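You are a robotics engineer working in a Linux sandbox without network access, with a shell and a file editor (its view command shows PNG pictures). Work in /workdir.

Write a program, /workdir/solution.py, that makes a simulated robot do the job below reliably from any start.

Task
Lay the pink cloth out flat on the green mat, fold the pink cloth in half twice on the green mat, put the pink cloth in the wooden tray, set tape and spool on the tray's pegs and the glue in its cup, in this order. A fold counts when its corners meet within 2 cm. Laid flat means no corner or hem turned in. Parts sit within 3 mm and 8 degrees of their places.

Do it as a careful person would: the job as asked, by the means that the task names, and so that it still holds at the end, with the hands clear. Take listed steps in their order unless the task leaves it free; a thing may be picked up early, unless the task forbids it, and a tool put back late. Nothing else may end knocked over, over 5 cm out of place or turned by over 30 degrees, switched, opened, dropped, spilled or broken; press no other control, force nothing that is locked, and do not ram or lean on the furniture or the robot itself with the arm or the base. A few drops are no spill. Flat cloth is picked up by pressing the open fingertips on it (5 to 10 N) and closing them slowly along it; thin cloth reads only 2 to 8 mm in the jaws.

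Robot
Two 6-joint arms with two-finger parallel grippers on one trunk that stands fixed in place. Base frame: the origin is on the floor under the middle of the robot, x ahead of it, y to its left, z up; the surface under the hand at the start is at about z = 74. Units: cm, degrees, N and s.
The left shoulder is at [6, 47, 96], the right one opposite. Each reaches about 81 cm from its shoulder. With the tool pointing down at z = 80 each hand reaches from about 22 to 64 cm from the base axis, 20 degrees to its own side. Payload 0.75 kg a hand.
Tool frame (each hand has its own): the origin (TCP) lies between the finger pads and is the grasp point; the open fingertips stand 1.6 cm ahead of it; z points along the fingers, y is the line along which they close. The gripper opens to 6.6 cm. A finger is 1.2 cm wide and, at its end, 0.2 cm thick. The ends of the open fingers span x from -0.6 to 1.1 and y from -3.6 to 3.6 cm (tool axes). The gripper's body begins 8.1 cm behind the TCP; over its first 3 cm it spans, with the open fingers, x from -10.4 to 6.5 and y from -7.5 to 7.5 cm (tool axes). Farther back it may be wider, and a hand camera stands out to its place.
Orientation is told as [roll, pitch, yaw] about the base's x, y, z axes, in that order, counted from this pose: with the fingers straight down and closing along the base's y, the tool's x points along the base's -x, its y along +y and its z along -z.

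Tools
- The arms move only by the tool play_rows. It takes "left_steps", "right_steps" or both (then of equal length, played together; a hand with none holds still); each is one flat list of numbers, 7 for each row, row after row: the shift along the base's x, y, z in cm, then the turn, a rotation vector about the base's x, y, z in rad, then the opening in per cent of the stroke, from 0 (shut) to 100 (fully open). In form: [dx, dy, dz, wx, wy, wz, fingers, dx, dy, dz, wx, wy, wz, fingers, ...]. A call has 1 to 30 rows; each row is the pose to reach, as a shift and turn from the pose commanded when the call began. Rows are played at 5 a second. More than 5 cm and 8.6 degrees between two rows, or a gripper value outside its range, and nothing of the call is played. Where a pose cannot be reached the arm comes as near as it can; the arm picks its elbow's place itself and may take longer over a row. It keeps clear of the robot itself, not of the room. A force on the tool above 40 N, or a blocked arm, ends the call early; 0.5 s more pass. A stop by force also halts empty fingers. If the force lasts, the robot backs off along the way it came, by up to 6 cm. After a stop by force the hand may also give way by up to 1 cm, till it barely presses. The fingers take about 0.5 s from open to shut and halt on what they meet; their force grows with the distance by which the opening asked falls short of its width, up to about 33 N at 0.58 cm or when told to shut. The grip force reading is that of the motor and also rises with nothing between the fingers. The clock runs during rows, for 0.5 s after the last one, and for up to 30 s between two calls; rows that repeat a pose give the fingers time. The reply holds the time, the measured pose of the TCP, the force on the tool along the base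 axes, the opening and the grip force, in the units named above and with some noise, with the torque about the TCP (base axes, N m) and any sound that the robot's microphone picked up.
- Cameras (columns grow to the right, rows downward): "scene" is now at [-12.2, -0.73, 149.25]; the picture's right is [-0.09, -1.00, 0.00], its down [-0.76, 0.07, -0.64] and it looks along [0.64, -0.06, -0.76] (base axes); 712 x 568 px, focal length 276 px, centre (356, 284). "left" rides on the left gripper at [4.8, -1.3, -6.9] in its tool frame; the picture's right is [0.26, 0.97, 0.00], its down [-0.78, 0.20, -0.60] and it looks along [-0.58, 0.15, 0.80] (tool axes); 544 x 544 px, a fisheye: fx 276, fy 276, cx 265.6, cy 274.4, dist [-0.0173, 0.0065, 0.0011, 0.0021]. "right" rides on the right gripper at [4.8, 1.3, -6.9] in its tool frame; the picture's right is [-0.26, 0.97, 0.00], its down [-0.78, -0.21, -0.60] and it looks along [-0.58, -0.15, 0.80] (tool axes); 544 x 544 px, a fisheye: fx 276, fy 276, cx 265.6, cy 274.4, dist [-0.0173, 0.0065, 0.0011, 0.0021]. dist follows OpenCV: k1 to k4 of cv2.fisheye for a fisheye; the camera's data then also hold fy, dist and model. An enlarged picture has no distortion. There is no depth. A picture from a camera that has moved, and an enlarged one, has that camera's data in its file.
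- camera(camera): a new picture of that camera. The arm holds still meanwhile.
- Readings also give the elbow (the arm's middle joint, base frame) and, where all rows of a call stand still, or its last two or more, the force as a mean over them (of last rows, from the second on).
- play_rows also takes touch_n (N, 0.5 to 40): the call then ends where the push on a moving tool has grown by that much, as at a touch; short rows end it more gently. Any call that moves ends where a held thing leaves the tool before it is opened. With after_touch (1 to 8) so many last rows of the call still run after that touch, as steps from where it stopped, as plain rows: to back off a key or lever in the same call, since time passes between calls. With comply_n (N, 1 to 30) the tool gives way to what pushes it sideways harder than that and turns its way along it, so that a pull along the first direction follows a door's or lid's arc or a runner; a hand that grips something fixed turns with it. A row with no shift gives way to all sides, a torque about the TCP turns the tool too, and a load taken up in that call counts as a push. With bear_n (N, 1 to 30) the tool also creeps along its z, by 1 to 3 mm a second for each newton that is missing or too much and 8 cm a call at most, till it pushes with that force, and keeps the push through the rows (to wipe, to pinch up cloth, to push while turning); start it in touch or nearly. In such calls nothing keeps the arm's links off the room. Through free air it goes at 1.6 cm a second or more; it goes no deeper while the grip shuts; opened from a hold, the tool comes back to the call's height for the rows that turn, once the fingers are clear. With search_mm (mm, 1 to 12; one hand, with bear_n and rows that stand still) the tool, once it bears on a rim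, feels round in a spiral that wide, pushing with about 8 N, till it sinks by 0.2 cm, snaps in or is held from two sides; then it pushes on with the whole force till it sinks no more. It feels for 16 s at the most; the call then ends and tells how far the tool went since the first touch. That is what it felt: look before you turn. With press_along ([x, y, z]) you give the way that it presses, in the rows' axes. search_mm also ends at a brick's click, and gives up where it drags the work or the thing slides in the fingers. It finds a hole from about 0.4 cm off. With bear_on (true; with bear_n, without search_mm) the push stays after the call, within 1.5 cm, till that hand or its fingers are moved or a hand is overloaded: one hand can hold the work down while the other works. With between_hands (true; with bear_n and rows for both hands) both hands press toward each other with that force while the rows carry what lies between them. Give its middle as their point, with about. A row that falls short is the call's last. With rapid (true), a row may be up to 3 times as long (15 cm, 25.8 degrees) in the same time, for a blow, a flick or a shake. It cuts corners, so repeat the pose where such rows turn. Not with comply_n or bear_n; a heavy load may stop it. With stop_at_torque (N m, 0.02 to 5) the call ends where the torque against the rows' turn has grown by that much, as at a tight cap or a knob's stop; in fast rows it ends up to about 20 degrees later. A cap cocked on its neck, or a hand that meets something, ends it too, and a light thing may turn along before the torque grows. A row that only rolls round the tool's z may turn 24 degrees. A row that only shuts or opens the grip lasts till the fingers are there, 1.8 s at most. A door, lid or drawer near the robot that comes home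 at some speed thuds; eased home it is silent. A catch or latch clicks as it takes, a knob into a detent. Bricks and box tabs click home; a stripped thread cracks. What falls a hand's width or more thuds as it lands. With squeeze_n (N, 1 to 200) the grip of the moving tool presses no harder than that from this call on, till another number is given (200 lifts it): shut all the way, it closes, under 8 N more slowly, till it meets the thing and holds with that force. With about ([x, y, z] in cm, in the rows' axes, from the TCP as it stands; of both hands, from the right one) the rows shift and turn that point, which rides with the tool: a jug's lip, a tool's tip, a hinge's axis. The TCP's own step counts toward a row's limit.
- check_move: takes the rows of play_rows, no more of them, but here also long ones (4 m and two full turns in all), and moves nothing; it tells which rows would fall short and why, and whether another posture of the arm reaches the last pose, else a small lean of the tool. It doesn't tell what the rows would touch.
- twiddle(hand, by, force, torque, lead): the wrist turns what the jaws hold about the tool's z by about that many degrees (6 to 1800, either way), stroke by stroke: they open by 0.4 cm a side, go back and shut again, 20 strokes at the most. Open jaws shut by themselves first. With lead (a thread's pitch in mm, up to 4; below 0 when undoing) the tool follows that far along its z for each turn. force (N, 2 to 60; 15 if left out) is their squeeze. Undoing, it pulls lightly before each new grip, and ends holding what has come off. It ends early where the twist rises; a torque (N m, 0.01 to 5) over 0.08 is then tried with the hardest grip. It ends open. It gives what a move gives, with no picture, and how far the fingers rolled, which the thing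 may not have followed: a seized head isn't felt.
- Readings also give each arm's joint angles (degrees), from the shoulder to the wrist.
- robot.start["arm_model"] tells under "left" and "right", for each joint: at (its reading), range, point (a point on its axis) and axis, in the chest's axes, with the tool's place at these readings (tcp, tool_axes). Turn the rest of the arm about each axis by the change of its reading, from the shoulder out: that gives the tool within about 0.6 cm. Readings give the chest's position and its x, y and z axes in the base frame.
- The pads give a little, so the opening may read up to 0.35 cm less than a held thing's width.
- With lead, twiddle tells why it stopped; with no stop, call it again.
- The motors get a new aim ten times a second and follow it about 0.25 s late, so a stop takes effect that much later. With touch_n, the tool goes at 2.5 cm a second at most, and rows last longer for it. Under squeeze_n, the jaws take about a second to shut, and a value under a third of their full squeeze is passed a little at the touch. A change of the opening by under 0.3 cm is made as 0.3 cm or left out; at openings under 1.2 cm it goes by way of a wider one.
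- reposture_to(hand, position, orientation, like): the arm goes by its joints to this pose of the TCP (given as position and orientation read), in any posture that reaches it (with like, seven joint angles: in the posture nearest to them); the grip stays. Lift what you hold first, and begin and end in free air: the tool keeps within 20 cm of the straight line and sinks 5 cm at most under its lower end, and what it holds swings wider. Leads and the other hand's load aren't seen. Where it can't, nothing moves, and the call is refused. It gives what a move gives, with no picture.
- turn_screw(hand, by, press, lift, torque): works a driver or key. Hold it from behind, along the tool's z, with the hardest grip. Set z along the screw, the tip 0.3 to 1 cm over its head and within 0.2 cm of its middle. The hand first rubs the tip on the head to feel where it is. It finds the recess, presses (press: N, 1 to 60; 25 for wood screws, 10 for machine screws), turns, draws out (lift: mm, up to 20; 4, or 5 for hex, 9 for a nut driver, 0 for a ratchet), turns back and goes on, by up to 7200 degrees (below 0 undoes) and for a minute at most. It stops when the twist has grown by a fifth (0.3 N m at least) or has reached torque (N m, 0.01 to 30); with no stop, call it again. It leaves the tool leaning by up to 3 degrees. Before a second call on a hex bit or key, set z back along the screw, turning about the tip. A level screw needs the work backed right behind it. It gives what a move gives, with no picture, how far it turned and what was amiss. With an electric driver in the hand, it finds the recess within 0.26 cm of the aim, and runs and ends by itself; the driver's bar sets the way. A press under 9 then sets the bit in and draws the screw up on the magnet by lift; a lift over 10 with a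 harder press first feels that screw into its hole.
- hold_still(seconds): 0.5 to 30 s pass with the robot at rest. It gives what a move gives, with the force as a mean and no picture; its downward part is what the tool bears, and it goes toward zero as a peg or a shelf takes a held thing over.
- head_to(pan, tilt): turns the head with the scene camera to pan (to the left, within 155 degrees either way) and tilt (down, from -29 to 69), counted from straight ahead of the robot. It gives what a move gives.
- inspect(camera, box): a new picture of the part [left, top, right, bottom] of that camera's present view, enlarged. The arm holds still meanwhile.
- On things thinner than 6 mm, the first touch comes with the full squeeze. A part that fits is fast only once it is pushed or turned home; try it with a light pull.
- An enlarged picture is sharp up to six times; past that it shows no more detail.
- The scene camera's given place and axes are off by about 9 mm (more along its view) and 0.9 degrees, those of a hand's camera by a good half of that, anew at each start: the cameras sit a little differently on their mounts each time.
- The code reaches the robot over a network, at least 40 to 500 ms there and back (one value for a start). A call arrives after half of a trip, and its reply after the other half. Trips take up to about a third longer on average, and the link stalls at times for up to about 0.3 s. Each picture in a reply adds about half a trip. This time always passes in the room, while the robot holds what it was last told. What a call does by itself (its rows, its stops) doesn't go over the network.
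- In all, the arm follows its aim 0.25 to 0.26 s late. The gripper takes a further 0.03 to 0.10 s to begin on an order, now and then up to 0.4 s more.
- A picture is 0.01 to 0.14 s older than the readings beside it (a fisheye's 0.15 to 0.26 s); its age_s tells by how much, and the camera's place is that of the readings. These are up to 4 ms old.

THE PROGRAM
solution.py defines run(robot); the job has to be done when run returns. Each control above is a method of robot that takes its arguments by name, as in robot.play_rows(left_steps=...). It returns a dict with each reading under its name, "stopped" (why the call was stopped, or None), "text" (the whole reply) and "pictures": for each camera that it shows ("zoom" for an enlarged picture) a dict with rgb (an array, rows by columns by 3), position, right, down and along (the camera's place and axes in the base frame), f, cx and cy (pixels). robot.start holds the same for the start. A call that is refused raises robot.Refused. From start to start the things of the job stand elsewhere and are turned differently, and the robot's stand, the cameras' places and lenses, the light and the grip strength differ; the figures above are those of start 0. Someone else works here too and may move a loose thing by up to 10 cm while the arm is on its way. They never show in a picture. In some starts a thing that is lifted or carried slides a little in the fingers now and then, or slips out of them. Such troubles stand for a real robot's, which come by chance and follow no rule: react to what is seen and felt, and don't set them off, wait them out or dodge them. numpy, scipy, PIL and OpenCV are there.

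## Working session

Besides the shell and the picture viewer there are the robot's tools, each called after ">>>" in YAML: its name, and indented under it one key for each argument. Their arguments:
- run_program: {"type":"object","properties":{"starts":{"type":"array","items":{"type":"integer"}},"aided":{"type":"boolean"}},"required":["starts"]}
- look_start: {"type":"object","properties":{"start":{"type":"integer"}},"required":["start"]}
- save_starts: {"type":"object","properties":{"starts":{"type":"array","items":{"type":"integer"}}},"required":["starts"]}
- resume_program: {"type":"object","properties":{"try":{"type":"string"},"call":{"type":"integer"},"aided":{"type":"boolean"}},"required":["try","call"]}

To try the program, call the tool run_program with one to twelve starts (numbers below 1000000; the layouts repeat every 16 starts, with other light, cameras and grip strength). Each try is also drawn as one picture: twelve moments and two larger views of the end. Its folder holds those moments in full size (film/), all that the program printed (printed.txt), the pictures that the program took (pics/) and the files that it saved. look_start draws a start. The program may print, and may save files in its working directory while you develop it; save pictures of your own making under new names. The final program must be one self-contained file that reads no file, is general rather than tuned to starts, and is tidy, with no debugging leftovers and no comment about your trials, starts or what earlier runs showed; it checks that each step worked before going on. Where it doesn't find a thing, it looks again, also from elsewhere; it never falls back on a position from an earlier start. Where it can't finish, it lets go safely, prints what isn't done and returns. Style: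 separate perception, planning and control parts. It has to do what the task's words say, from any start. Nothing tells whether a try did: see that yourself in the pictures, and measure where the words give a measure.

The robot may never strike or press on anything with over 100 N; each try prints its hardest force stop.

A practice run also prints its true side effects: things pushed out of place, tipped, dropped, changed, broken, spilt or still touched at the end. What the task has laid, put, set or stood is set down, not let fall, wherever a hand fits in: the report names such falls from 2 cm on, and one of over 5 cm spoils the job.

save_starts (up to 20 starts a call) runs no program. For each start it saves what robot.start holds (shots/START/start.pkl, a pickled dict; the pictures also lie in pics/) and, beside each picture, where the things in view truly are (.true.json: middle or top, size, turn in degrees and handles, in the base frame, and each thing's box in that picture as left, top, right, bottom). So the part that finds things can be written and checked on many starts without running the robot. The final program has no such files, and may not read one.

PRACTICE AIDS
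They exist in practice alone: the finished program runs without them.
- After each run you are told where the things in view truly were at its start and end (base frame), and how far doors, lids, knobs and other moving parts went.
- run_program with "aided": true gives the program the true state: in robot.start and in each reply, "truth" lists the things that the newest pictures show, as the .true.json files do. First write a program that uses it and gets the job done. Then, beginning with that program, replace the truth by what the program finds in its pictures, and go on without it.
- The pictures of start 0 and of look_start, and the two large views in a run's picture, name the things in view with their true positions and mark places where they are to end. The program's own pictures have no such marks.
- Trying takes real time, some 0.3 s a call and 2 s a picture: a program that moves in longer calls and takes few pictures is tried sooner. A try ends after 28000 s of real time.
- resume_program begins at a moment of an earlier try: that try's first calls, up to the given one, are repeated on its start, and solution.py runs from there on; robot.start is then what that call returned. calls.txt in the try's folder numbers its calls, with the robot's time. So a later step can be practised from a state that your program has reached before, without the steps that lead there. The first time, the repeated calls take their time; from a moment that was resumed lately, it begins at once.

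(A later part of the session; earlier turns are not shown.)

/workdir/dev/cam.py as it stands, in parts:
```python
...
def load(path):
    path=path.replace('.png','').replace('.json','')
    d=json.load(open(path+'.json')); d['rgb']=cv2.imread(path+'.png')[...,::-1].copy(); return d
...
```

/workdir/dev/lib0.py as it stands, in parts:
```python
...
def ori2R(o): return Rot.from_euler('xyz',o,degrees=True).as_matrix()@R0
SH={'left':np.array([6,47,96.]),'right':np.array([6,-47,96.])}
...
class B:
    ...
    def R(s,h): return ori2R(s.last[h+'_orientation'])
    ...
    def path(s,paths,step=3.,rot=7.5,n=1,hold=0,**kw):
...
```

>>> run_program:
  starts: [3,5]

```text
start 3: the program ran to its end; ended at 140 s after 119 calls; force stops 0; side effects: none; picture: runs/005_start3/film.png
truly, at the start (base frame, cm): pink cloth middle [55.5, 30.5, 76.4], its own corners [[46.3, 37.8, 74.1], [49.5, 27.9, 76.2], [46.9, 21.9, 74.4], [62.0, 33.1, 77.7]], 19% lying open; green mat top [49.0, -10.0, 74.2], turned -90.0 degrees; wooden tray top [56.0, -47.0, 74.5], turned -90.0 degrees; narrow green tape roll middle [28.9, -39.4, 74.8], turned -175.0 degrees; copper wire spool middle [28.7, -46.6, 76.0], turned 172.0 degrees; small white glue bottle middle [39.8, -63.7, 78.7], turned 152.0 degrees; wooden tray middle [51.5, -47.0, 75.7], turned -90.0 degrees
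truly, at the end (base frame, cm): pink cloth middle [55.5, 30.5, 76.4], its own corners [[46.3, 37.8, 74.1], [49.5, 27.9, 76.2], [46.9, 21.9, 74.4], [62.0, 33.1, 77.7]], 19% lying open; green mat top [49.0, -10.0, 74.2], turned -90.0 degrees; wooden tray top [56.0, -47.0, 74.5], turned -90.0 degrees; narrow green tape roll middle [28.9, -39.4, 74.8], turned -175.0 degrees; copper wire spool middle [28.7, -46.6, 76.0], turned 172.0 degrees; small white glue bottle middle [39.8, -63.7, 78.7], turned 152.0 degrees; wooden tray middle [51.5, -47.0, 75.7], turned -90.0 degrees
   TEXT ["stopped in row 9 (right hand): the force on the tool changed by as much as was asked; the commanded pose now lies on the row's line, as far along as the tool got"]

start 5: the program ran to its end; ended at 139 s after 119 calls; force stops 0; side effects: none; picture: runs/005_start5/film.png
truly, at the start (base frame, cm): pink cloth middle [38.0, 35.4, 76.5], its own corners [[31.1, 45.6, 74.8], [32.3, 35.2, 76.5], [29.1, 24.3, 75.2], [49.7, 37.7, 74.1]], 27% lying open; green mat top [44.0, -5.0, 74.2], turned -90.0 degrees; wooden tray top [51.0, -42.0, 74.5], turned -90.0 degrees; narrow green tape roll middle [24.4, -36.3, 74.8], turned 173.0 degrees; copper wire spool middle [24.1, -59.1, 76.0], turned -120.0 degrees; small white glue bottle middle [24.8, -43.7, 78.7], turned 142.0 degrees; wooden tray middle [46.5, -42.0, 75.7], turned -90.0 degrees
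truly, at the end (base frame, cm): pink cloth middle [38.0, 35.4, 76.5], its own corners [[31.1, 45.6, 74.8], [32.3, 35.2, 76.5], [29.1, 24.3, 75.2], [49.7, 37.7, 74.1]], 27% lying open; green mat top [44.0, -5.0, 74.2], turned -90.0 degrees; wooden tray top [51.0, -42.0, 74.5], turned -90.0 degrees; narrow green tape roll middle [24.4, -36.3, 74.8], turned 173.0 degrees; copper wire spool middle [24.1, -59.1, 76.0], turned -120.0 degrees; small white glue bottle middle [24.8, -43.7, 78.7], turned 142.0 degrees; wooden tray middle [46.5, -42.0, 75.7], turned -90.0 degrees
   TEXT ["stopped in row 9 (right hand): the force on the tool changed by as much as was asked; the commanded pose now lies on the row's line, as far along as the tool got"]
```

```bash
cd /workdir && cat > dev/a5.py <<'EOF'
import sys; sys.path.insert(0,'/workdir/dev')
from lib0 import *
np.set_printoptions(precision=2,suppress=True,linewidth=200,floatmode='fixed',sign=' ')
def ik(h,p,R):
    W=p-20*R[:,2]-SH[h]; az=math.atan2(W[1],W[0]); r=math.hypot(W[0],W[1]); d=np.linalg.norm(W); a,b=30.59,30.
    q2=math.atan2(r,W[2])-math.acos((a*a+d*d-b*b)/(2*a*d)); q3=math.pi-math.acos((a*a+b*b-d*d)/(2*a*b))
    F=Rot.from_euler('ZY',[az,q2+q3]).as_matrix()
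    e=Rot.from_matrix(F.T@R).as_euler('ZYZ')
    return np.degrees([az,q2,q3,*e])
for s in (3,5):
    log,am=pickle.load(open(f'/workdir/runs/005_start{s}/fr.pkl','rb')); pq=None
    print(s)
    for i,(tag,cp,cR,l) in enumerate(log):
        p=np.array(l['right_position']); R=ori2R(l['right_orientation']); qc=ik('right',cp,cR); q=ik('right',p,R)
        if (s==3 and (i<2 or 12<=i<34 or i>=96)) or (s==5 and 96<=i<110): print(tag,'dq',np.round(q-pq,1) if pq is not None else q,'lag',qc-q,'err',p-cp,l['right_wrist_force'],l['t'])
        pq=q
EOF
python3 dev/a5.py
```

```text
3
base dq [  5.27  -4.15 122.03   0.12  62.32   0.51] lag [-0.50  0.07  0.97 -0.12 -1.25 -0.51] err [ 0.13  0.26  0.48] [6.3, 0.9, 0.5] 1.7
wait dq [-0.10 -0.10  0.30  0.10 -0.10 -0.20] lag [-0.38  0.18  0.70 -0.23 -1.18 -0.33] err [ 0.00  0.23  0.40] [5.7, 0.8, 0.3] 3.5
ax1 dq [ 7.00  0.10 -0.00  0.10 -0.00  7.00] lag [ 0.02  0.78 -0.34 -0.35 -0.51  0.13] err [-0.34  0.03  0.18] [-1.3, -1.0, -0.5] 13.9
ax1 dq [ 0.60 -0.00 -0.00  0.00  0.00  0.60] lag [ 0.08  0.91 -0.43 -0.35 -0.54  0.19] err [-0.39 -0.01  0.19] [-3.4, -1.4, -0.5] 14.8
ax1 dq [-0.30 -0.00  0.00 -0.00  0.00 -0.30] lag [-0.30  0.83 -0.33 -0.35 -0.56 -0.19] err [-0.38  0.16  0.20] [-2.8, -1.1, -2.4] 15.8
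ax1 dq [-0.80  0.10 -0.10 -0.00 -0.00 -0.80] lag [-0.20  0.65 -0.17 -0.35 -0.55 -0.09] err [-0.28  0.14  0.20] [-3.0, -0.9, 0.3] 16.8
ax1 dq [-0.50 -0.00  0.00 -0.10  0.00 -0.40] lag [-0.42  0.57 -0.07 -0.24 -0.58 -0.37] err [-0.25  0.21  0.21] [-0.3, 1.2, 0.1] 17.7
ax1 dq [-0.90  0.00 -0.00 -0.00  0.00 -0.90] lag [-0.20  0.46  0.05 -0.24 -0.60 -0.15] err [-0.17  0.13  0.22] [2.5, 1.3, 0.9] 18.6
ax1 dq [-0.80 -0.00 -0.00 -0.00  0.00 -0.80] lag [-0.10  0.37  0.16 -0.24 -0.61 -0.06] err [-0.11  0.10  0.23] [2.1, 0.3, 0.7] 19.6
ax1 dq [-0.70  0.00 -0.00 -0.00 -0.00 -0.70] lag [-0.08  0.23  0.24 -0.23 -0.56 -0.03] err [-0.05  0.10  0.21] [2.1, 1.0, 0.0] 20.6
ax1 dq [-0.80 -0.10  0.10 -0.00  0.00 -0.80] lag [ 0.02  0.23  0.25 -0.23 -0.56  0.06] err [-0.04  0.06  0.21] [2.2, 0.7, 0.9] 21.5
ax1 dq [-2.80 -0.00  0.10 -0.00 -0.10 -2.90] lag [-0.01  0.01  0.38 -0.23 -0.49  0.13] err [ 0.05  0.08  0.18] [5.5, 0.5, 0.0] 22.4
ax2 dq [-0.00 -2.40 -3.00 -0.00  6.00  0.00] lag [ 0.01 -0.43 -0.46 -0.22  0.19  0.13] err [-0.20  0.05 -0.40] [0.4, -1.4, -3.7] 23.4
ax2 dq [ 0.00 -0.30 -0.40 -0.00  0.70  0.00] lag [-0.04 -0.40 -0.42 -0.22  0.12  0.08] err [-0.20  0.07 -0.37] [1.1, -0.9, -5.1] 24.4
ax2 dq [-0.00 -0.10 -0.00  0.00 -0.10 -0.00] lag [-0.03 -0.07 -0.01 -0.22 -0.43  0.08] err [-0.16  0.07 -0.03] [-0.1, 0.7, -1.1] 25.3
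ax2 dq [ 0.00  0.10 -0.00  0.00 -0.40  0.00] lag [-0.05  0.12  0.41 -0.22 -0.63  0.07] err [ 0.00  0.09  0.25] [3.5, -0.1, 1.3] 26.2
ax2 dq [-0.00 -0.00  0.20  0.00 -0.70 -0.00] lag [-0.05  0.40  0.58 -0.22 -0.58  0.07] err [ 0.12  0.10  0.45] [1.5, 0.0, 2.5] 27.2
ax2 dq [-0.00 -0.00  0.50  0.00 -0.50 -0.00] lag [-0.01  0.71  0.52 -0.22 -0.73  0.11] err [ 0.05  0.08  0.55] [2.0, 0.4, 2.5] 28.1
ax2 dq [ 0.00  0.10  0.50  0.00 -0.60  0.00] lag [-0.03  0.88  0.46 -0.22 -0.84  0.10] err [-0.01  0.08  0.59] [1.2, 0.6, 3.8] 29.1
ax2 dq [-0.10  0.30  0.30  0.00 -0.50 -0.20] lag [ 0.12  0.91  0.59 -0.22 -0.99  0.25] err [ 0.02  0.02  0.66] [0.7, 1.1, 3.2] 30.1
ax2 dq [-0.10  0.30  0.50  0.00 -0.90 -0.10] lag [ 0.20  0.91  0.44 -0.22 -0.75  0.33] err [ 0.03 -0.01  0.59] [1.3, 0.6, 4.1] 31.0
ax2 dq [ 0.10  1.00  1.50  0.00 -2.40  0.10] lag [ 0.13  1.14  0.37 -0.23 -1.01  0.28] err [-0.06  0.01  0.65] [0.7, -0.5, 2.4] 31.9
base dq [ 33.70  43.10 -33.70   0.40  -9.10  -0.10] lag [ 0.13  1.13 -1.60 -0.63  0.67  0.35] err [-0.48 -0.28  0.18] [-4.6, -5.0, 1.5] 34.3
wait dq [ 0.00  0.50 -0.70 -0.00  0.50  0.00] lag [ 0.10  0.67 -0.93 -0.62  0.17  0.32] err [-0.37 -0.17  0.11] [-6.5, -3.7, 0.2] 36.0
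rnd dq [  2.80 -40.30  72.10   1.40 -52.80  17.20] lag [ 0.36 -0.56  0.07 -1.59 -0.25  1.72] err [-0.02 -0.15 -0.43] [3.6, 5.9, -1.9] 98.8
rnd dq [-1.00 -6.90 -3.30 -2.20 22.40 30.30] lag [-0.28 -0.66 -0.61  0.60  0.28 -0.16] err [-0.28 -0.21 -0.76] [0.4, 0.2, -4.0] 100.5
rnd dq [-16.20  -1.90   6.20   0.40 -11.90 -27.50] lag [ 0.09 -0.66  0.63  0.20 -0.54 -0.22] err [ 0.18 -0.00 -0.18] [6.4, 3.6, -2.4] 101.8
rnd dq [-14.20 -12.00   7.60   0.20  21.00   4.30] lag [-0.38  0.37 -0.27 -0.05  0.28 -0.39] err [-0.09  0.19  0.07] [7.1, 1.4, -0.8] 103.4
rnd dq [  3.10   0.10   1.80   2.50 -24.60 -73.20] lag [ 0.59  0.41  0.39 -2.54 -1.04  2.86] err [-0.05  0.01  0.33] [0.5, 0.8, 2.0] 106.5
rnd dq [ 11.20  19.10 -21.60  -1.60  27.30   0.90] lag [ 0.47  0.78 -0.97 -0.96 -0.14  1.09] err [-0.45 -0.33  0.07] [-6.1, -2.5, -0.4] 108.1
rnd dq [-16.50 -30.20  25.60   0.40 -14.10  34.90] lag [ 0.16  0.09  0.25 -1.35 -0.48  1.86] err [-0.06  0.20  0.13] [5.2, 1.7, 1.0] 110.5
rnd dq [ -5.70  19.50 -18.70  -2.30   8.70  57.60] lag [-0.52  0.62 -0.88  0.91  0.17 -0.67] err [-0.43  0.04 -0.06] [-5.4, -0.8, -2.0] 113.0
rnd dq [ 33.90  12.70 -19.70   2.10  13.20 -79.50] lag [ 0.61  0.22 -0.73 -1.21  0.22  1.03] err [-0.16 -0.27 -0.21] [-5.6, -5.5, -1.1] 117.2
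rnd dq [ -9.10 -12.90  12.20  -0.20   4.40   2.20] lag [ 0.34 -1.44  0.86 -0.98 -0.04  0.90] err [ 0.31  0.32 -0.44] [5.7, 3.4, 0.2] 118.5
rnd dq [  7.10   9.80   8.60  -1.20 -39.30  63.80] lag [-0.02  0.84 -0.27  0.22 -0.05 -0.10] err [-0.04 -0.05  0.47] [0.8, 0.5, 3.2] 121.2
rnd dq [ 14.40 -21.90   4.70   0.90  15.90 -28.70] lag [ 0.51 -0.55  0.08 -0.69  0.03  0.56] err [ 0.17 -0.04 -0.29] [3.2, 3.3, -1.2] 123.3
rnd dq [-45.40 -18.50  19.00   0.60   4.10 -37.40] lag [ 0.48  0.14  1.24 -1.25 -1.63  1.59] err [ 0.11  0.13  0.61] [3.7, -0.1, 2.2] 125.5
rnd dq [ 12.50   2.50   0.10   0.80  -4.60 -13.60] lag [ 1.25  0.68  0.13 -2.01 -1.56  2.34] err [-0.33 -0.26  0.18] [-3.8, -1.9, -1.6] 127.0
pre dq [ 20.10  53.90 -34.00  -1.90   3.40  48.30] lag [ 0.16  1.17 -1.28 -0.14  0.21  0.37] err [-0.32 -0.39  0.34] [-5.6, -5.0, 0.7] 128.9
touch dq [ 0.00  5.00 -0.30  0.30 -4.70 -0.10] lag [ 0.14  3.20 -0.81 -0.46 -2.30  0.50] err [-0.18 -0.15  1.98] [-3.1, -1.8, 0.4] 131.5
still dq [ 0.00  0.00 -0.00 -0.00  0.10  0.00] lag [-0.01 -0.00  0.03  0.00 -0.13 -0.01] err [-0.02 -0.01  0.01] [0.9, 0.5, -0.5] 132.4
up dq [-0.00 -2.70 -0.10 -0.20  4.10  0.20] lag [ 0.02 -1.43 -0.12  0.14  0.15 -0.18] err [-0.32 -0.35 -1.04] [-0.5, -0.4, -3.8] 133.4
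down dq [-0.00  1.20 -0.20  0.20 -2.30 -0.30] lag [ 0.05  0.09  0.28  0.01 -0.57  0.04] err [ 0.05  0.00  0.16] [-2.6, -2.1, 2.0] 134.3
bear dq [ 0.00  1.70  0.00  0.00 -1.80  0.90] lag [ 0.01 -1.57  0.27 -0.01  1.21 -0.87] err [ 0.07  0.05 -1.01] [-4.9, -4.3, 10.8] 136.7
still dq [ 0.00  0.00  0.00  0.00  0.00  0.00] lag [ 0.01 -1.57  0.27 -0.01  1.21 -0.87] err [ 0.07  0.05 -1.01] [-5.2, -4.1, 9.5] 138.1
up dq [-0.00 -2.60 -0.10 -0.20  3.70 -0.50] lag [ 0.05 -3.04 -0.14  0.13  1.98 -0.33] err [-0.19 -0.26 -2.18] [0.9, -0.1, -4.6] 139.0
down dq [ 0.00  1.20  0.10  0.20 -2.30 -0.30] lag [ 0.02 -1.62  0.19 -0.01  1.24 -0.07] err [ 0.04  0.02 -1.07] [-3.8, -2.3, 1.9] 139.9
5
rnd dq [  3.10 -39.90  71.50   0.00 -52.50  18.90] lag [ 0.10 -0.73  0.37 -0.23 -0.43 -0.06] err [ 0.02 -0.04 -0.43] [4.4, 5.3, -2.8] 97.4
rnd dq [-1.20 -7.20 -2.90 -1.20 22.30 29.00] lag [-0.32 -0.45 -0.79  1.00  0.17 -0.67] err [-0.32 -0.35 -0.72] [1.4, 0.8, -4.3] 99.3
rnd dq [-16.20  -1.90   6.20   1.00 -11.80 -28.20] lag [ 0.07 -0.44  0.39  0.00 -0.69 -0.01] err [-0.00 -0.05 -0.19] [6.0, 3.9, -1.4] 100.6
rnd dq [-14.20 -11.80   7.10  -0.20  20.90   4.30] lag [-0.38  0.40 -0.03  0.18  0.24 -0.23] err [ 0.06  0.17  0.20] [4.6, 1.5, -1.3] 102.1
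rnd dq [  3.00  -0.10   1.90   3.30 -24.40 -73.80] lag [ 0.69  0.63  0.55 -3.16 -1.30  3.60] err [-0.03  0.05  0.52] [0.8, 0.2, 2.8] 105.2
rnd dq [ 11.30  19.60 -22.10  -2.10  27.40   2.00] lag [ 0.52  0.46 -0.36 -1.08 -0.57  0.81] err [-0.29 -0.23  0.13] [-5.2, -4.1, -0.1] 106.9
rnd dq [-16.50 -30.40  25.80  -0.00 -13.90  35.10] lag [ 0.19 -0.03  0.67 -1.07 -1.07  1.41] err [-0.00  0.14  0.24] [5.6, 0.6, 0.3] 109.2
rnd dq [ -5.70  19.10 -18.50  -2.00   8.50  57.30] lag [-0.54  0.86 -0.69  0.88 -0.19 -0.86] err [-0.43  0.06  0.17] [-6.0, -1.1, -1.0] 111.8
rnd dq [ 33.90  12.70 -19.70   2.10  13.40 -79.70] lag [ 0.56  0.42 -0.54 -1.24 -0.31  1.08] err [-0.25 -0.28  0.02] [-4.9, -5.4, -1.9] 115.9
rnd dq [ -9.30 -13.60  12.50  -0.10   4.50   2.00] lag [ 0.45 -0.54  0.72 -1.11 -0.64  1.14] err [ 0.09  0.15  0.03] [5.1, 2.5, -0.2] 117.3
rnd dq [  7.20  10.70   8.30  -1.50 -39.60  64.70] lag [-0.03  0.83 -0.02  0.38 -0.32 -0.72] err [ 0.03 -0.02  0.56] [1.4, 0.8, 2.3] 119.9
rnd dq [ 14.40 -22.20   5.50   1.00  15.40 -29.40] lag [ 0.54 -0.22 -0.47 -0.63  0.24  0.63] err [ 0.07 -0.24 -0.40] [0.8, 2.0, -3.6] 122.1
rnd dq [-45.60 -18.60  19.00   0.80   4.20 -37.70] lag [ 0.77  0.49  0.67 -1.43 -1.57  2.01] err [-0.14  0.01  0.43] [4.9, 0.5, 1.2] 124.2
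rnd dq [ 13.10   2.80  -0.20   0.30  -4.80 -12.90] lag [ 0.92  0.66 -0.13 -1.73 -1.27  2.05] err [-0.41 -0.20  0.05] [-4.1, -1.1, -2.1] 125.9
```

```bash
mkdir -p /workdir/src && cd /workdir && cat > src/10_base.py <<'EOF'
"""Spread, fold and stow a cloth, then set tape, spool and glue on the tray's fittings.

Parts: geometry, perception, arm model, planning, control, and the steps of the job.
Units are cm, degrees and N in the base frame; joint angles are in radians.
"""
import copy
import itertools
import math
from typing import NamedTuple

import cv2
import numpy as np
from scipy.optimize import least_squares
from scipy.spatial.transform import Rotation

SIDES = ("left", "right")
OTHER = {"left": "right", "right": "left"}
SIGN = {"left": 1.0, "right": -1.0}
UP = np.array([0.0, 0.0, 1.0])

TABLE_Z = 74.0
MAT_Z = 74.2
MAT_HALF = 23.0                  # the mat's lines are 2 cm apart and end 2 cm inside its edge
STROKE = 6.6
TIP_AHEAD = 1.6                  # from the TCP to the fingertips
TIP_CORNER_X = 0.93              # tool x of the fingertip corner that the hand camera sees
TIP_MIDDLE_X = 0.35
TOOL_DOWN = np.diag([-1.0, 1.0, -1.0])


class Trouble(Exception):
    """A step did not go as planned and has to be looked at again."""


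# ======================================================================== geometry

def norm(v):
    return float(np.linalg.norm(v))


def unit(v):
    return np.asarray(v, float) / max(norm(v), 1e-9)


def wrap(angle, period=360.0):
    return (angle + period / 2) % period - period / 2


def bearing(v):
    return math.degrees(math.atan2(v[1], v[0]))


def toward(angle):
    return np.array([math.cos(math.radians(angle)), math.sin(math.radians(angle))])


def cross2(a, b):
    return a[..., 0] * b[..., 1] - a[..., 1] * b[..., 0]


def at(xy, z):
    return np.array([xy[0], xy[1], z], float)


def turn(axes, angles):
    return Rotation.from_euler(axes, angles, degrees=True).as_matrix()


def turn_by(vector):
    return Rotation.from_rotvec(vector).as_matrix()


def turn_vector(matrix):
    return Rotation.from_matrix(matrix).as_rotvec()


class Frame(NamedTuple):
    """A place and heading on the table."""
    origin: np.ndarray
    yaw: float

    def to_base(self, local):
        return np.asarray(local, float) @ turn("z", self.yaw)[:2, :2].T + self.origin

    def to_local(self, xy):
        return (np.asarray(xy, float)[..., :2] - self.origin) @ turn("z", self.yaw)[:2, :2]


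class View:
    """A picture with its camera's lens and pose."""

    def __init__(self, picture):
        self.rgb = np.ascontiguousarray(picture["rgb"])
        self.p = np.array(picture["position"], float)
        axes = np.array([picture["right"], picture["down"], picture["along"]], float).T
        self.R = Rotation.from_matrix(axes).as_matrix()
        self.f = float(picture["f"])
        self.centre = np.array([picture["cx"], picture["cy"]], float) - 0.5
        fisheye = picture.get("model") == "fisheye"
        self.lens = [*np.asarray(picture["dist"], float)[::-1], 1.0] if fisheye else None

    def posed(self, p, R):
        view = copy.copy(self)
        view.p, view.R = p, R
        return view

    def rays(self, pixels):
        m = (np.asarray(pixels, float) - self.centre) / self.f
        radius = np.maximum(np.linalg.norm(m, axis=-1, keepdims=True), 1e-9)
        angle = np.arctan(radius)
        if self.lens is not None:
            for _ in range(8):
                angle = radius / np.polyval(self.lens, angle * angle)
        return np.concatenate([m / radius * np.sin(angle), np.cos(angle)], -1) @ self.R.T

    def on_level(self, pixels, z):
        rays = self.rays(pixels)
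        return (self.p + rays * ((z - self.p[2]) / np.minimum(rays[..., 2:], -1e-3)))[..., :2]

    def pixels(self, points):
        q = (np.asarray(points, float) - self.p) @ self.R
        if self.lens is None:
            return q[..., :2] / np.maximum(q[..., 2:], 1e-3) * self.f + self.centre
        radius = np.maximum(np.linalg.norm(q[..., :2], axis=-1, keepdims=True), 1e-9)
        angle = np.arctan2(radius, q[..., 2:])
        return q[..., :2] / radius * angle * np.polyval(self.lens, angle * angle) * self.f + self.centre

    def sample(self, image, points):
        uv = self.pixels(points).astype(np.float32)
        return cv2.remap(image, uv[..., 0], uv[..., 1], cv2.INTER_LINEAR)


class TopView:
    """A square of one level, redrawn from above: far is up and left is left."""

    def __init__(self, view, centre, half, z, cell=0.1):
        self.corner, self.cell = np.asarray(centre[:2], float) + half, cell
        steps = np.arange(int(2 * half / cell)) * cell
        x, y = np.meshgrid(self.corner[0] - steps, self.corner[1] - steps, indexing="ij")
        self.rgb = view.sample(view.rgb, np.stack([x, y, np.full_like(x, z)], -1))

    def to_base(self, pixels):
        return self.corner - np.asarray(pixels, float)[..., ::-1] * self.cell

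    def to_pixels(self, xy):
        return ((self.corner - np.asarray(xy, float)[..., :2]) / self.cell)[..., ::-1]


# ======================================================================== perception: mat and fingers

def colour_mask(rgb, hues, saturation, value, blur=1.0):
    """Pixels with a hue (0 to 180, may wrap round) in this range and enough colour and light."""
    h, s, v = cv2.split(cv2.cvtColor(cv2.GaussianBlur(rgb, (0, 0), blur), cv2.COLOR_RGB2HSV))
    within = (h.astype(int) - hues[0]) % 180 <= (hues[1] - hues[0]) % 180
    return (within & (s >= saturation) & (v >= value)).astype(np.uint8)


def disc(size):
    return cv2.getStructuringElement(cv2.MORPH_ELLIPSE, (size, size))


def largest_contour(mask):
    contours, _ = cv2.findContours(mask, cv2.RETR_EXTERNAL, cv2.CHAIN_APPROX_NONE)
    return max(contours, key=cv2.contourArea) if contours else None


def mat_mask(rgb):
    return cv2.morphologyEx(colour_mask(rgb, (66, 95), 45, 35, 1.5), cv2.MORPH_CLOSE, disc(5))


def line_points(rgb):
    """Points on the mat's bright lines, with the lines' directions, in pixels."""
    light = np.log(cv2.GaussianBlur(rgb[..., :2].astype(np.float32).sum(2), (0, 0), 1.3) + 8)
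    gx, gy = (cv2.Sobel(light, cv2.CV_32F, *order) / 8 for order in ((1, 0), (0, 1)))
    xx, xy, yy = (cv2.Sobel(light, cv2.CV_32F, *order) / 4 for order in ((2, 0), (1, 1), (0, 2)))
    spread = np.hypot((xx - yy) / 2, xy)
    across, along = (xx + yy) / 2 - spread, (xx + yy) / 2 + spread
    angle = 0.5 * np.arctan2(-2 * xy, yy - xx)
    offset = -(gx * np.cos(angle) + gy * np.sin(angle)) / np.minimum(across, -1e-6)
    crest = (across < -0.008) & (np.abs(along) < -0.25 * across) & (np.abs(offset) < 0.55)
    v, u = np.nonzero(crest & (cv2.erode(mat_mask(rgb), disc(11)) > 0))
    keep = slice(None, None, max(1, len(u) // 2000))
    v, u = v[keep], u[keep]
    normal = np.c_[np.cos(angle[v, u]), np.sin(angle[v, u])]
    return np.c_[u, v] + normal * offset[v, u][:, None], normal[:, ::-1] * [1, -1]


def fit_grid(view, yaw, rough):
    """Camera pose from the mat's lines.

    Returns the camera's axes in the mat's frame, its place over the mat's middle modulo the
    2 cm pitch, and its height; None if too few lines fit. With rough, the given axes may be
    several degrees off.
    """
    pixels, tangents = line_points(view.rgb)
    to_mat = turn("z", -yaw)
    rays = view.rays(pixels) @ to_mat.T
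    planes = np.cross(rays, view.rays(pixels + tangents) @ to_mat.T)
    steep = rays[:, 2] < -0.4
    rays, planes = rays[steep], planes[steep] / np.linalg.norm(planes[steep], axis=1, keepdims=True)
    if len(rays) < 150:
        return None

    def slant(w):
        turned = planes @ turn_by(w).T
        return turned[:, :2][np.arange(len(turned)), np.abs(turned[:, :2]).argmin(1)]

    w = np.zeros(3)
    for scale in (0.1, 0.03) if rough else ():
        w = least_squares(lambda w: np.r_[slant(w), 0.3 * w], w, loss="cauchy", f_scale=scale).x
    straight = np.abs(slant(w)) < 0.12
    axis = np.abs((planes @ turn_by(w).T)[straight, :2]).argmax(1)
    rays = rays[straight]
    if min(axis.sum(), (1 - axis).sum()) < 50:
        return None
    weight = rays[:, 2] ** 2

    def slopes(w):
        turned = rays @ turn_by(w).T
        return turned[np.arange(len(rays)), axis] / -turned[:, 2]

    def misses(x):
        return wrap(x[5] * slopes(x[:3]) + x[3:5][axis] + 1.0, 2.0) * weight

    height = view.p[2] - MAT_Z
    heights = height + np.arange(-1.0, 1.0, 0.015) * (2.5 + 0.03 * height)
    waves = np.exp(1j * np.pi * heights[:, None] * slopes(w)) * weight
    sums = np.stack([waves[:, axis == k].sum(1) for k in (0, 1)], 1)
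    best = np.abs(sums).sum(1).argmax()
    x = np.r_[w, 1.0 - np.angle(sums[best]) / np.pi, heights[best]]
    for scale in (0.2, 0.05):
        x = least_squares(misses, x, loss="cauchy", f_scale=scale).x
    if np.mean(np.abs(misses(x)) / weight < 0.15) < 0.8:
        return None
    return turn_by(x[:3]) @ to_mat @ view.R, x[3:5], x[5]


def find_mat(view):
    """The mat's frame, from its far and side edges: the robot may hide the near one."""
    top = TopView(view, (50.0, 0.0), 60.0, MAT_Z, 0.15)
    contour = largest_contour(cv2.morphologyEx(mat_mask(top.rgb), cv2.MORPH_OPEN, disc(15)))
    if contour is None or cv2.contourArea(contour) * top.cell ** 2 < 1.5 * MAT_HALF ** 2:
        return None
    edge = top.to_base(contour[:, 0]).astype(np.float32)
    box = cv2.boxPoints(cv2.minAreaRect(edge))
    axes = Frame(np.zeros(2), wrap(bearing(box[1] - box[0]), 90.0))
    local = axes.to_local(edge)
    middle = [local[:, 0].max() - MAT_HALF, (local[:, 1].max() + local[:, 1].min()) / 2]
    return Frame(axes.to_base(middle), axes.yaw)


def locate_on_mat(view, mat):
    """The view with the camera pose that the mat's lines and edges give, or None."""
    fit = fit_grid(view, mat.yaw, rough=True)
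    if fit is None:
        return None
    R, phase, height = fit
    guess = mat.to_local(view.p)
    guess = guess + wrap(phase - guess, 2.0)
    pixels = np.mgrid[4:view.rgb.shape[1]:4, 4:view.rgb.shape[0]:4].reshape(2, -1).T
    green = mat_mask(view.rgb)[pixels[:, 1], pixels[:, 0]] > 0
    lit = green | (view.rgb[pixels[:, 1], pixels[:, 0]].max(1) > 45)
    ground = view.posed(at(guess, height), R).on_level(pixels[lit], 0.0)
    shifts = np.array(list(itertools.product((-4.0, -2.0, 0.0, 2.0, 4.0), repeat=2)))
    wrong = [np.sum((np.abs(ground + s).max(1) < MAT_HALF) != green[lit]) + 3 * s @ s for s in shifts]
    place = mat.to_base(guess + shifts[np.argmin(wrong)])
    return view.posed(at(place, MAT_Z + height), turn("z", mat.yaw) @ R)


def find_fingertips(view):
    """Pixels of the two open fingertips' corners; the view is posed in the tool frame."""
    light = np.log(cv2.GaussianBlur(view.rgb[..., 1], (0, 0), 0.8).astype(np.float32) + 12)
    light = np.clip((light - 2.4) * 80, 0, 255).astype(np.uint8)
    tips = []
    for sign in (-1, 1):
        corner = np.array([TIP_CORNER_X, sign * STROKE / 2, TIP_AHEAD])
        start = view.pixels(corner).round().astype(int) - 55
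        window = light[start[1]:start[1] + 110, start[0]:start[0] + 110]
        _, dark = cv2.threshold(window, 0, 1, cv2.THRESH_BINARY_INV + cv2.THRESH_OTSU)
        edge = largest_contour(dark)[:, 0] + start
        outward = unit(view.pixels(corner + [0.1, -0.05 * sign, 0.05]) - view.pixels(corner))
        reach = edge @ outward
        tips.append(edge[reach > reach.max() - 1.0].mean(0) + 1.5 * outward)
    return np.array(tips)

EOF
cat > src/40_arm.py <<'EOF'

# ======================================================================== arm model

class Place(NamedTuple):
    """Where a hand is to be: its TCP, the heading of its front, and the fingers' tilt toward it."""
    p: np.ndarray
    heading: float
    tilt: float = 0.0

    def moved(self, shift):
        return self._replace(p=self.p + shift)

    def at_height(self, z):
        return self._replace(p=at(self.p, z))


class Arm:
    """Kinematics of one arm, and the errors of its readings as learnt from views of the mat."""

    # Joint zeros (6), give under gravity (3), base shift (3), camera shift (3) and turn (3).
    USUAL = np.r_[np.radians([0, 0.9, -0.9, 0, 0, 0, -0.6, 1.9, 0.0]), np.zeros(9)]
    SPREAD = np.r_[np.radians([1.5, 1, 1, 4, 3, 4, 0.3, 0.4, 0.3]), 1.2, 1.2, 0.3, 0.7, 0.7, 0.9,
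                   np.radians([0.4, 0.4, 0.4])]
    FRICTION = np.radians([0.22, 0.68, 0.52, 0.3, 0.42, 0.28])
    WRIST_REACH = 58.3

    def __init__(self, side, start):
        model = start["arm_model"][side]
        points = np.array(model["point"], float)
        self.shoulder = np.array(start["chest position"], float) + points[1]
        self.upper, self.fore = norm(points[3] - points[1]), norm(points[5] - points[3])
        self.hand = norm(np.array(model["tcp"]) - points[5])
        self.side = side
        p, R = self.read_pose(start)
        camera = View(start["pictures"][side])
        self.mount_p, self.mount_R = R.T @ (camera.p - p), R.T @ camera.R
        self.errors = self.USUAL.copy()
        self.sightings, self.tip_rays = [], []

    def read_pose(self, reply):
        return (np.array(reply[self.side + "_position"], float),
                turn("xyz", reply[self.side + "_orientation"]) @ TOOL_DOWN)

    def forward(self, q):
        q = np.asarray(q, float)
        waist, upper, fore = q[..., 0], q[..., 1], q[..., 1] + q[..., 2]
        R = (Rotation.from_euler("ZY", np.stack([waist, fore], -1))
             * Rotation.from_euler("ZYZ", q[..., 3:])).as_matrix()
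        out = self.upper * np.sin(upper) + self.fore * np.sin(fore)
        rise = self.upper * np.cos(upper) + self.fore * np.cos(fore)
        wrist = self.shoulder + np.stack([out * np.cos(waist), out * np.sin(waist), rise], -1)
        return wrist + self.hand * R[..., 2], R

    def inverse(self, p, R):
        wrist = p - self.hand * R[:, 2] - self.shoulder
        a, b = self.upper, self.fore
        d = min(norm(wrist), a + b - 0.3)
        waist = math.atan2(wrist[1], wrist[0])
        upper = math.atan2(norm(wrist[:2]), wrist[2]) - math.acos((a * a + d * d - b * b) / (2 * a * d))
        elbow = math.pi - math.acos((a * a + b * b - d * d) / (2 * a * b))
        forearm = Rotation.from_euler("ZY", [waist, upper + elbow])
        return np.r_[waist, upper, elbow, (forearm.inv() * Rotation.from_matrix(R)).as_euler("ZYZ")]

    def deviation(self, q, errors):
        """True minus read joint angles."""
        fore = q[..., 1] + q[..., 2]
        hand = 8.0 * np.sin(fore + q[..., 4])
        elbow = self.fore * np.sin(fore) + hand
        shoulder = self.upper * np.sin(q[..., 1]) + elbow
        zero = np.zeros_like(hand)
        give = np.stack([zero, errors[6] * shoulder, errors[7] * elbow, zero, errors[8] * hand, zero], -1)
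        return errors[:6] + give / 50.0

    def true_pose(self, q, errors=None):
        errors = self.errors if errors is None else errors
        p, R = self.forward(q + self.deviation(q, errors))
        return p + errors[9:12], R

    def camera_pose(self, q, errors):
        p, R = self.true_pose(q, errors)
        return p + R @ (self.mount_p + errors[12:15]), R @ turn_by(errors[15:]) @ self.mount_R

    def joints_for(self, place):
        """The joint readings at which the hand truly is at this place."""
        q = self.inverse(place.p - self.errors[9:12], self.rotation(place))
        return q - self.deviation(q, self.errors)

    def joints_at(self, view):
        R = view.R @ self.mount_R.T
        return self.inverse(view.p - R @ self.mount_p, R)

    def corrected(self, view):
        return view.posed(*self.camera_pose(self.joints_at(view), self.errors))

    def learn_fingertips(self, view):
        in_tool = view.posed(self.mount_p, self.mount_R)
        self.tip_rays.append(in_tool.rays(find_fingertips(in_tool)))

    def learn(self, view, located):
        """Take in one picture whose true camera pose is known, and fit the errors anew."""
        self.sightings.append((self.joints_at(view), located.p, located.R))
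        q, places, axes = (np.array(column) for column in zip(*self.sightings))
        tips = np.array([[TIP_CORNER_X, sign * STROKE / 2, TIP_AHEAD] for sign in (-1, 1)])
        rays = np.median(self.tip_rays, 0) if self.tip_rays else np.zeros((2, 3))

        def misfit(x):
            errors = self.USUAL + x * self.SPREAD
            p, R = self.camera_pose(q, errors)
            tip_miss = np.cross(rays @ turn_by(errors[15:]).T, tips - self.mount_p - errors[12:15])
            return np.r_[(p - places).ravel() / 0.06, turn_vector(R @ axes.transpose(0, 2, 1)).ravel() / 0.002,
                         tip_miss.ravel() / 0.03, x]

        start = (self.errors - self.USUAL) / self.SPREAD
        self.errors = self.USUAL + least_squares(misfit, start, loss="soft_l1", f_scale=3.0).x * self.SPREAD

    def azimuth(self, p):
        return bearing(np.asarray(p[:2]) - self.shoulder[:2])

    def spin(self, p, heading):
        return wrap(heading - self.azimuth(p))

    def overreach(self, p, fingers):
        """How far the wrist would be beyond its reach with the fingers pointing this way."""
        return np.linalg.norm(p - self.hand * fingers - self.shoulder, axis=-1) - self.WRIST_REACH

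    def rotation(self, place):
        """The tool's axes at a place, leaning outward by as much as the reach demands."""
        R = turn("ZY", [place.heading, -place.tilt]) @ TOOL_DOWN
        if self.overreach(place.p, R[:, 2]) <= 0:
            return R
        axis = at(toward(self.azimuth(place.p) - 90.0), 0.0)
        leans = turn_by(np.radians(np.arange(0.0, 85.0, 0.5))[:, None] * axis) @ R
        beyond = np.maximum(self.overreach(place.p, leans[:, :, 2]), 0.0)
        return leans[beyond.argmin()]

    def level_tilt(self, p, heading):
        """The least tilt that reaches p with both fingertips equally high, or None."""
        for tilt in sorted(range(-34, 45, 2), key=abs):
            if self.overreach(p, turn("ZY", [heading, -tilt]) @ -UP) <= -0.2:
                return float(tilt)
        return None

EOF
cat > dev/a6.py <<'EOF'
import pickle,time,json
exec(open('/workdir/src/10_base.py').read()+open('/workdir/src/40_arm.py').read())
np.set_printoptions(precision=2,suppress=True,linewidth=200,floatmode='fixed',sign=' ')
for s in (3,5,8):
    m,z,log,am=pickle.load(open(f'/workdir/runs/004_start{s}/cal.pkl','rb')); st=pickle.load(open(f'/workdir/shots/{s}/start.pkl','rb'))
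    v=View(z); mat=find_mat(v); R,ph,h=fit_grid(v,mat.yaw,False)
    v2=v.posed(at(v.p,MAT_Z+h),turn('z',mat.yaw)@R); mat2=find_mat(v2); d=wrap(ph-Frame(mat2.origin,mat.yaw).to_local(v.p),2)
    print(s,m,mat,mat2,d,np.degrees(turn_vector(v2.R@v.R.T)),v2.p-v.p)
    mat=Frame(mat2.origin-d,mat.yaw)
    for H in SIDES:
        a=Arm(H,st); L=[(View(p),l) for hd,l,p in log if hd==H]; T=time.time()
        loc=[locate_on_mat(v,mat) for v,l in L]
        for i in (0,3,7,9): a.learn_fingertips(L[i][0]); a.learn(L[i][0],loc[i])
        e=np.array([np.r_[a.corrected(v).p-k.p,np.degrees(turn_vector(a.corrected(v).R@k.R.T))] for (v,l),k in zip(L,loc)])
        p,R=a.true_pose(a.inverse(*a.read_pose(L[14][1])))
        tz=min((p+R@[x,y,1.6])[2] for x in(-.2,.93) for y in (-3.4,3.4))
        print('  ',H,'max',np.abs(e).max(0),'tipz %.2f'%tz,np.degrees(a.errors[:9]),a.errors[9:15],np.degrees(a.errors[15:]),'%.1fs'%(time.time()-T), np.abs(np.array(a.tip_rays)-np.median(a.tip_rays,0)).max()*276)
EOF
python3 dev/a6.py
```

```text
3 [ 49.00 -10.00  74.20] Frame(origin=array([50.53, -9.12]), yaw=0.9203383497006143) Frame(origin=array([47.97, -9.22]), yaw=0.9203452432872723) [-0.12  0.01] [-0.11  0.47 -0.07] [ 0.00  0.00 -0.99]
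   left max [ 0.13  0.09  0.10  0.14  0.29  0.15] tipz 74.19 [-0.65  0.96 -1.47  4.23 -1.63 -0.18 -0.51  1.90 -0.01] [-2.16 -0.19  0.17  0.29  0.31  0.29] [-0.24 -0.11 -0.07] 1.7s 0.4041827055915821
   right max [ 0.19  0.12  0.18  0.65  0.27  0.33] tipz 74.15 [ 0.39  1.03 -1.24  1.88  1.71  2.40 -0.64  1.93  0.01] [ 0.45 -0.07  0.04 -0.98  0.33  1.73] [ 0.72 -0.49  0.08] 1.8s 88.27934957952452
5 [44.00 -5.00 74.20] Frame(origin=array([46.10, -5.15]), yaw=0.30803823682622067) Frame(origin=array([43.29, -4.44]), yaw=0.2908411039321237) [-0.08 -0.00] [ 0.37  0.09  0.09] [ 0.00  0.00 -2.25]
   left max [ 0.12  0.09  0.08  0.32  0.22  0.08] tipz 74.22 [-0.89  1.12 -1.48  3.20  0.11 -1.34 -0.73  1.87 -0.02] [-0.82  0.31 -0.02 -0.37 -0.01  1.01] [-0.13 -0.23 -0.37] 1.7s 0.4120123321164906
   right max [ 0.17  0.09  0.07  0.35  0.11  0.15] tipz 74.22 [ 1.08  1.05 -1.13 -1.83 -1.83 -1.70 -0.62  1.88 -0.00] [-0.81  0.43  0.13 -0.19 -0.20  0.25] [ 0.14  0.07  0.20] 1.8s 2.037631961252789
8 [ 49.00 -10.00  74.20] Frame(origin=array([50.78, -9.52]), yaw=-0.6473778403422941) Frame(origin=array([ 48.21, -10.30]), yaw=-0.651060596081237) [-0.01  0.00] [-0.46  0.63 -0.21] [ 0.00  0.00 -0.54]
   left max [ 0.12  0.07  0.19  0.14  0.31  0.12] tipz 74.20 [-1.24  0.84 -1.23  1.20 -0.18  0.18 -0.53  1.93 -0.02] [ 0.08  0.18  0.20  0.51 -0.56  0.22] [-0.50 -0.23  0.04] 1.8s 0.644009945444901
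   right max [ 0.22  0.10  0.18  0.28  0.31  0.26] tipz 74.23 [-0.76  0.94 -1.27  1.20 -2.10  6.05 -0.58  1.82 -0.01] [-1.78 -0.10  0.17  0.47  0.11  0.13] [ 0.03 -0.55  0.32] 1.8s 1.475356879000469
```

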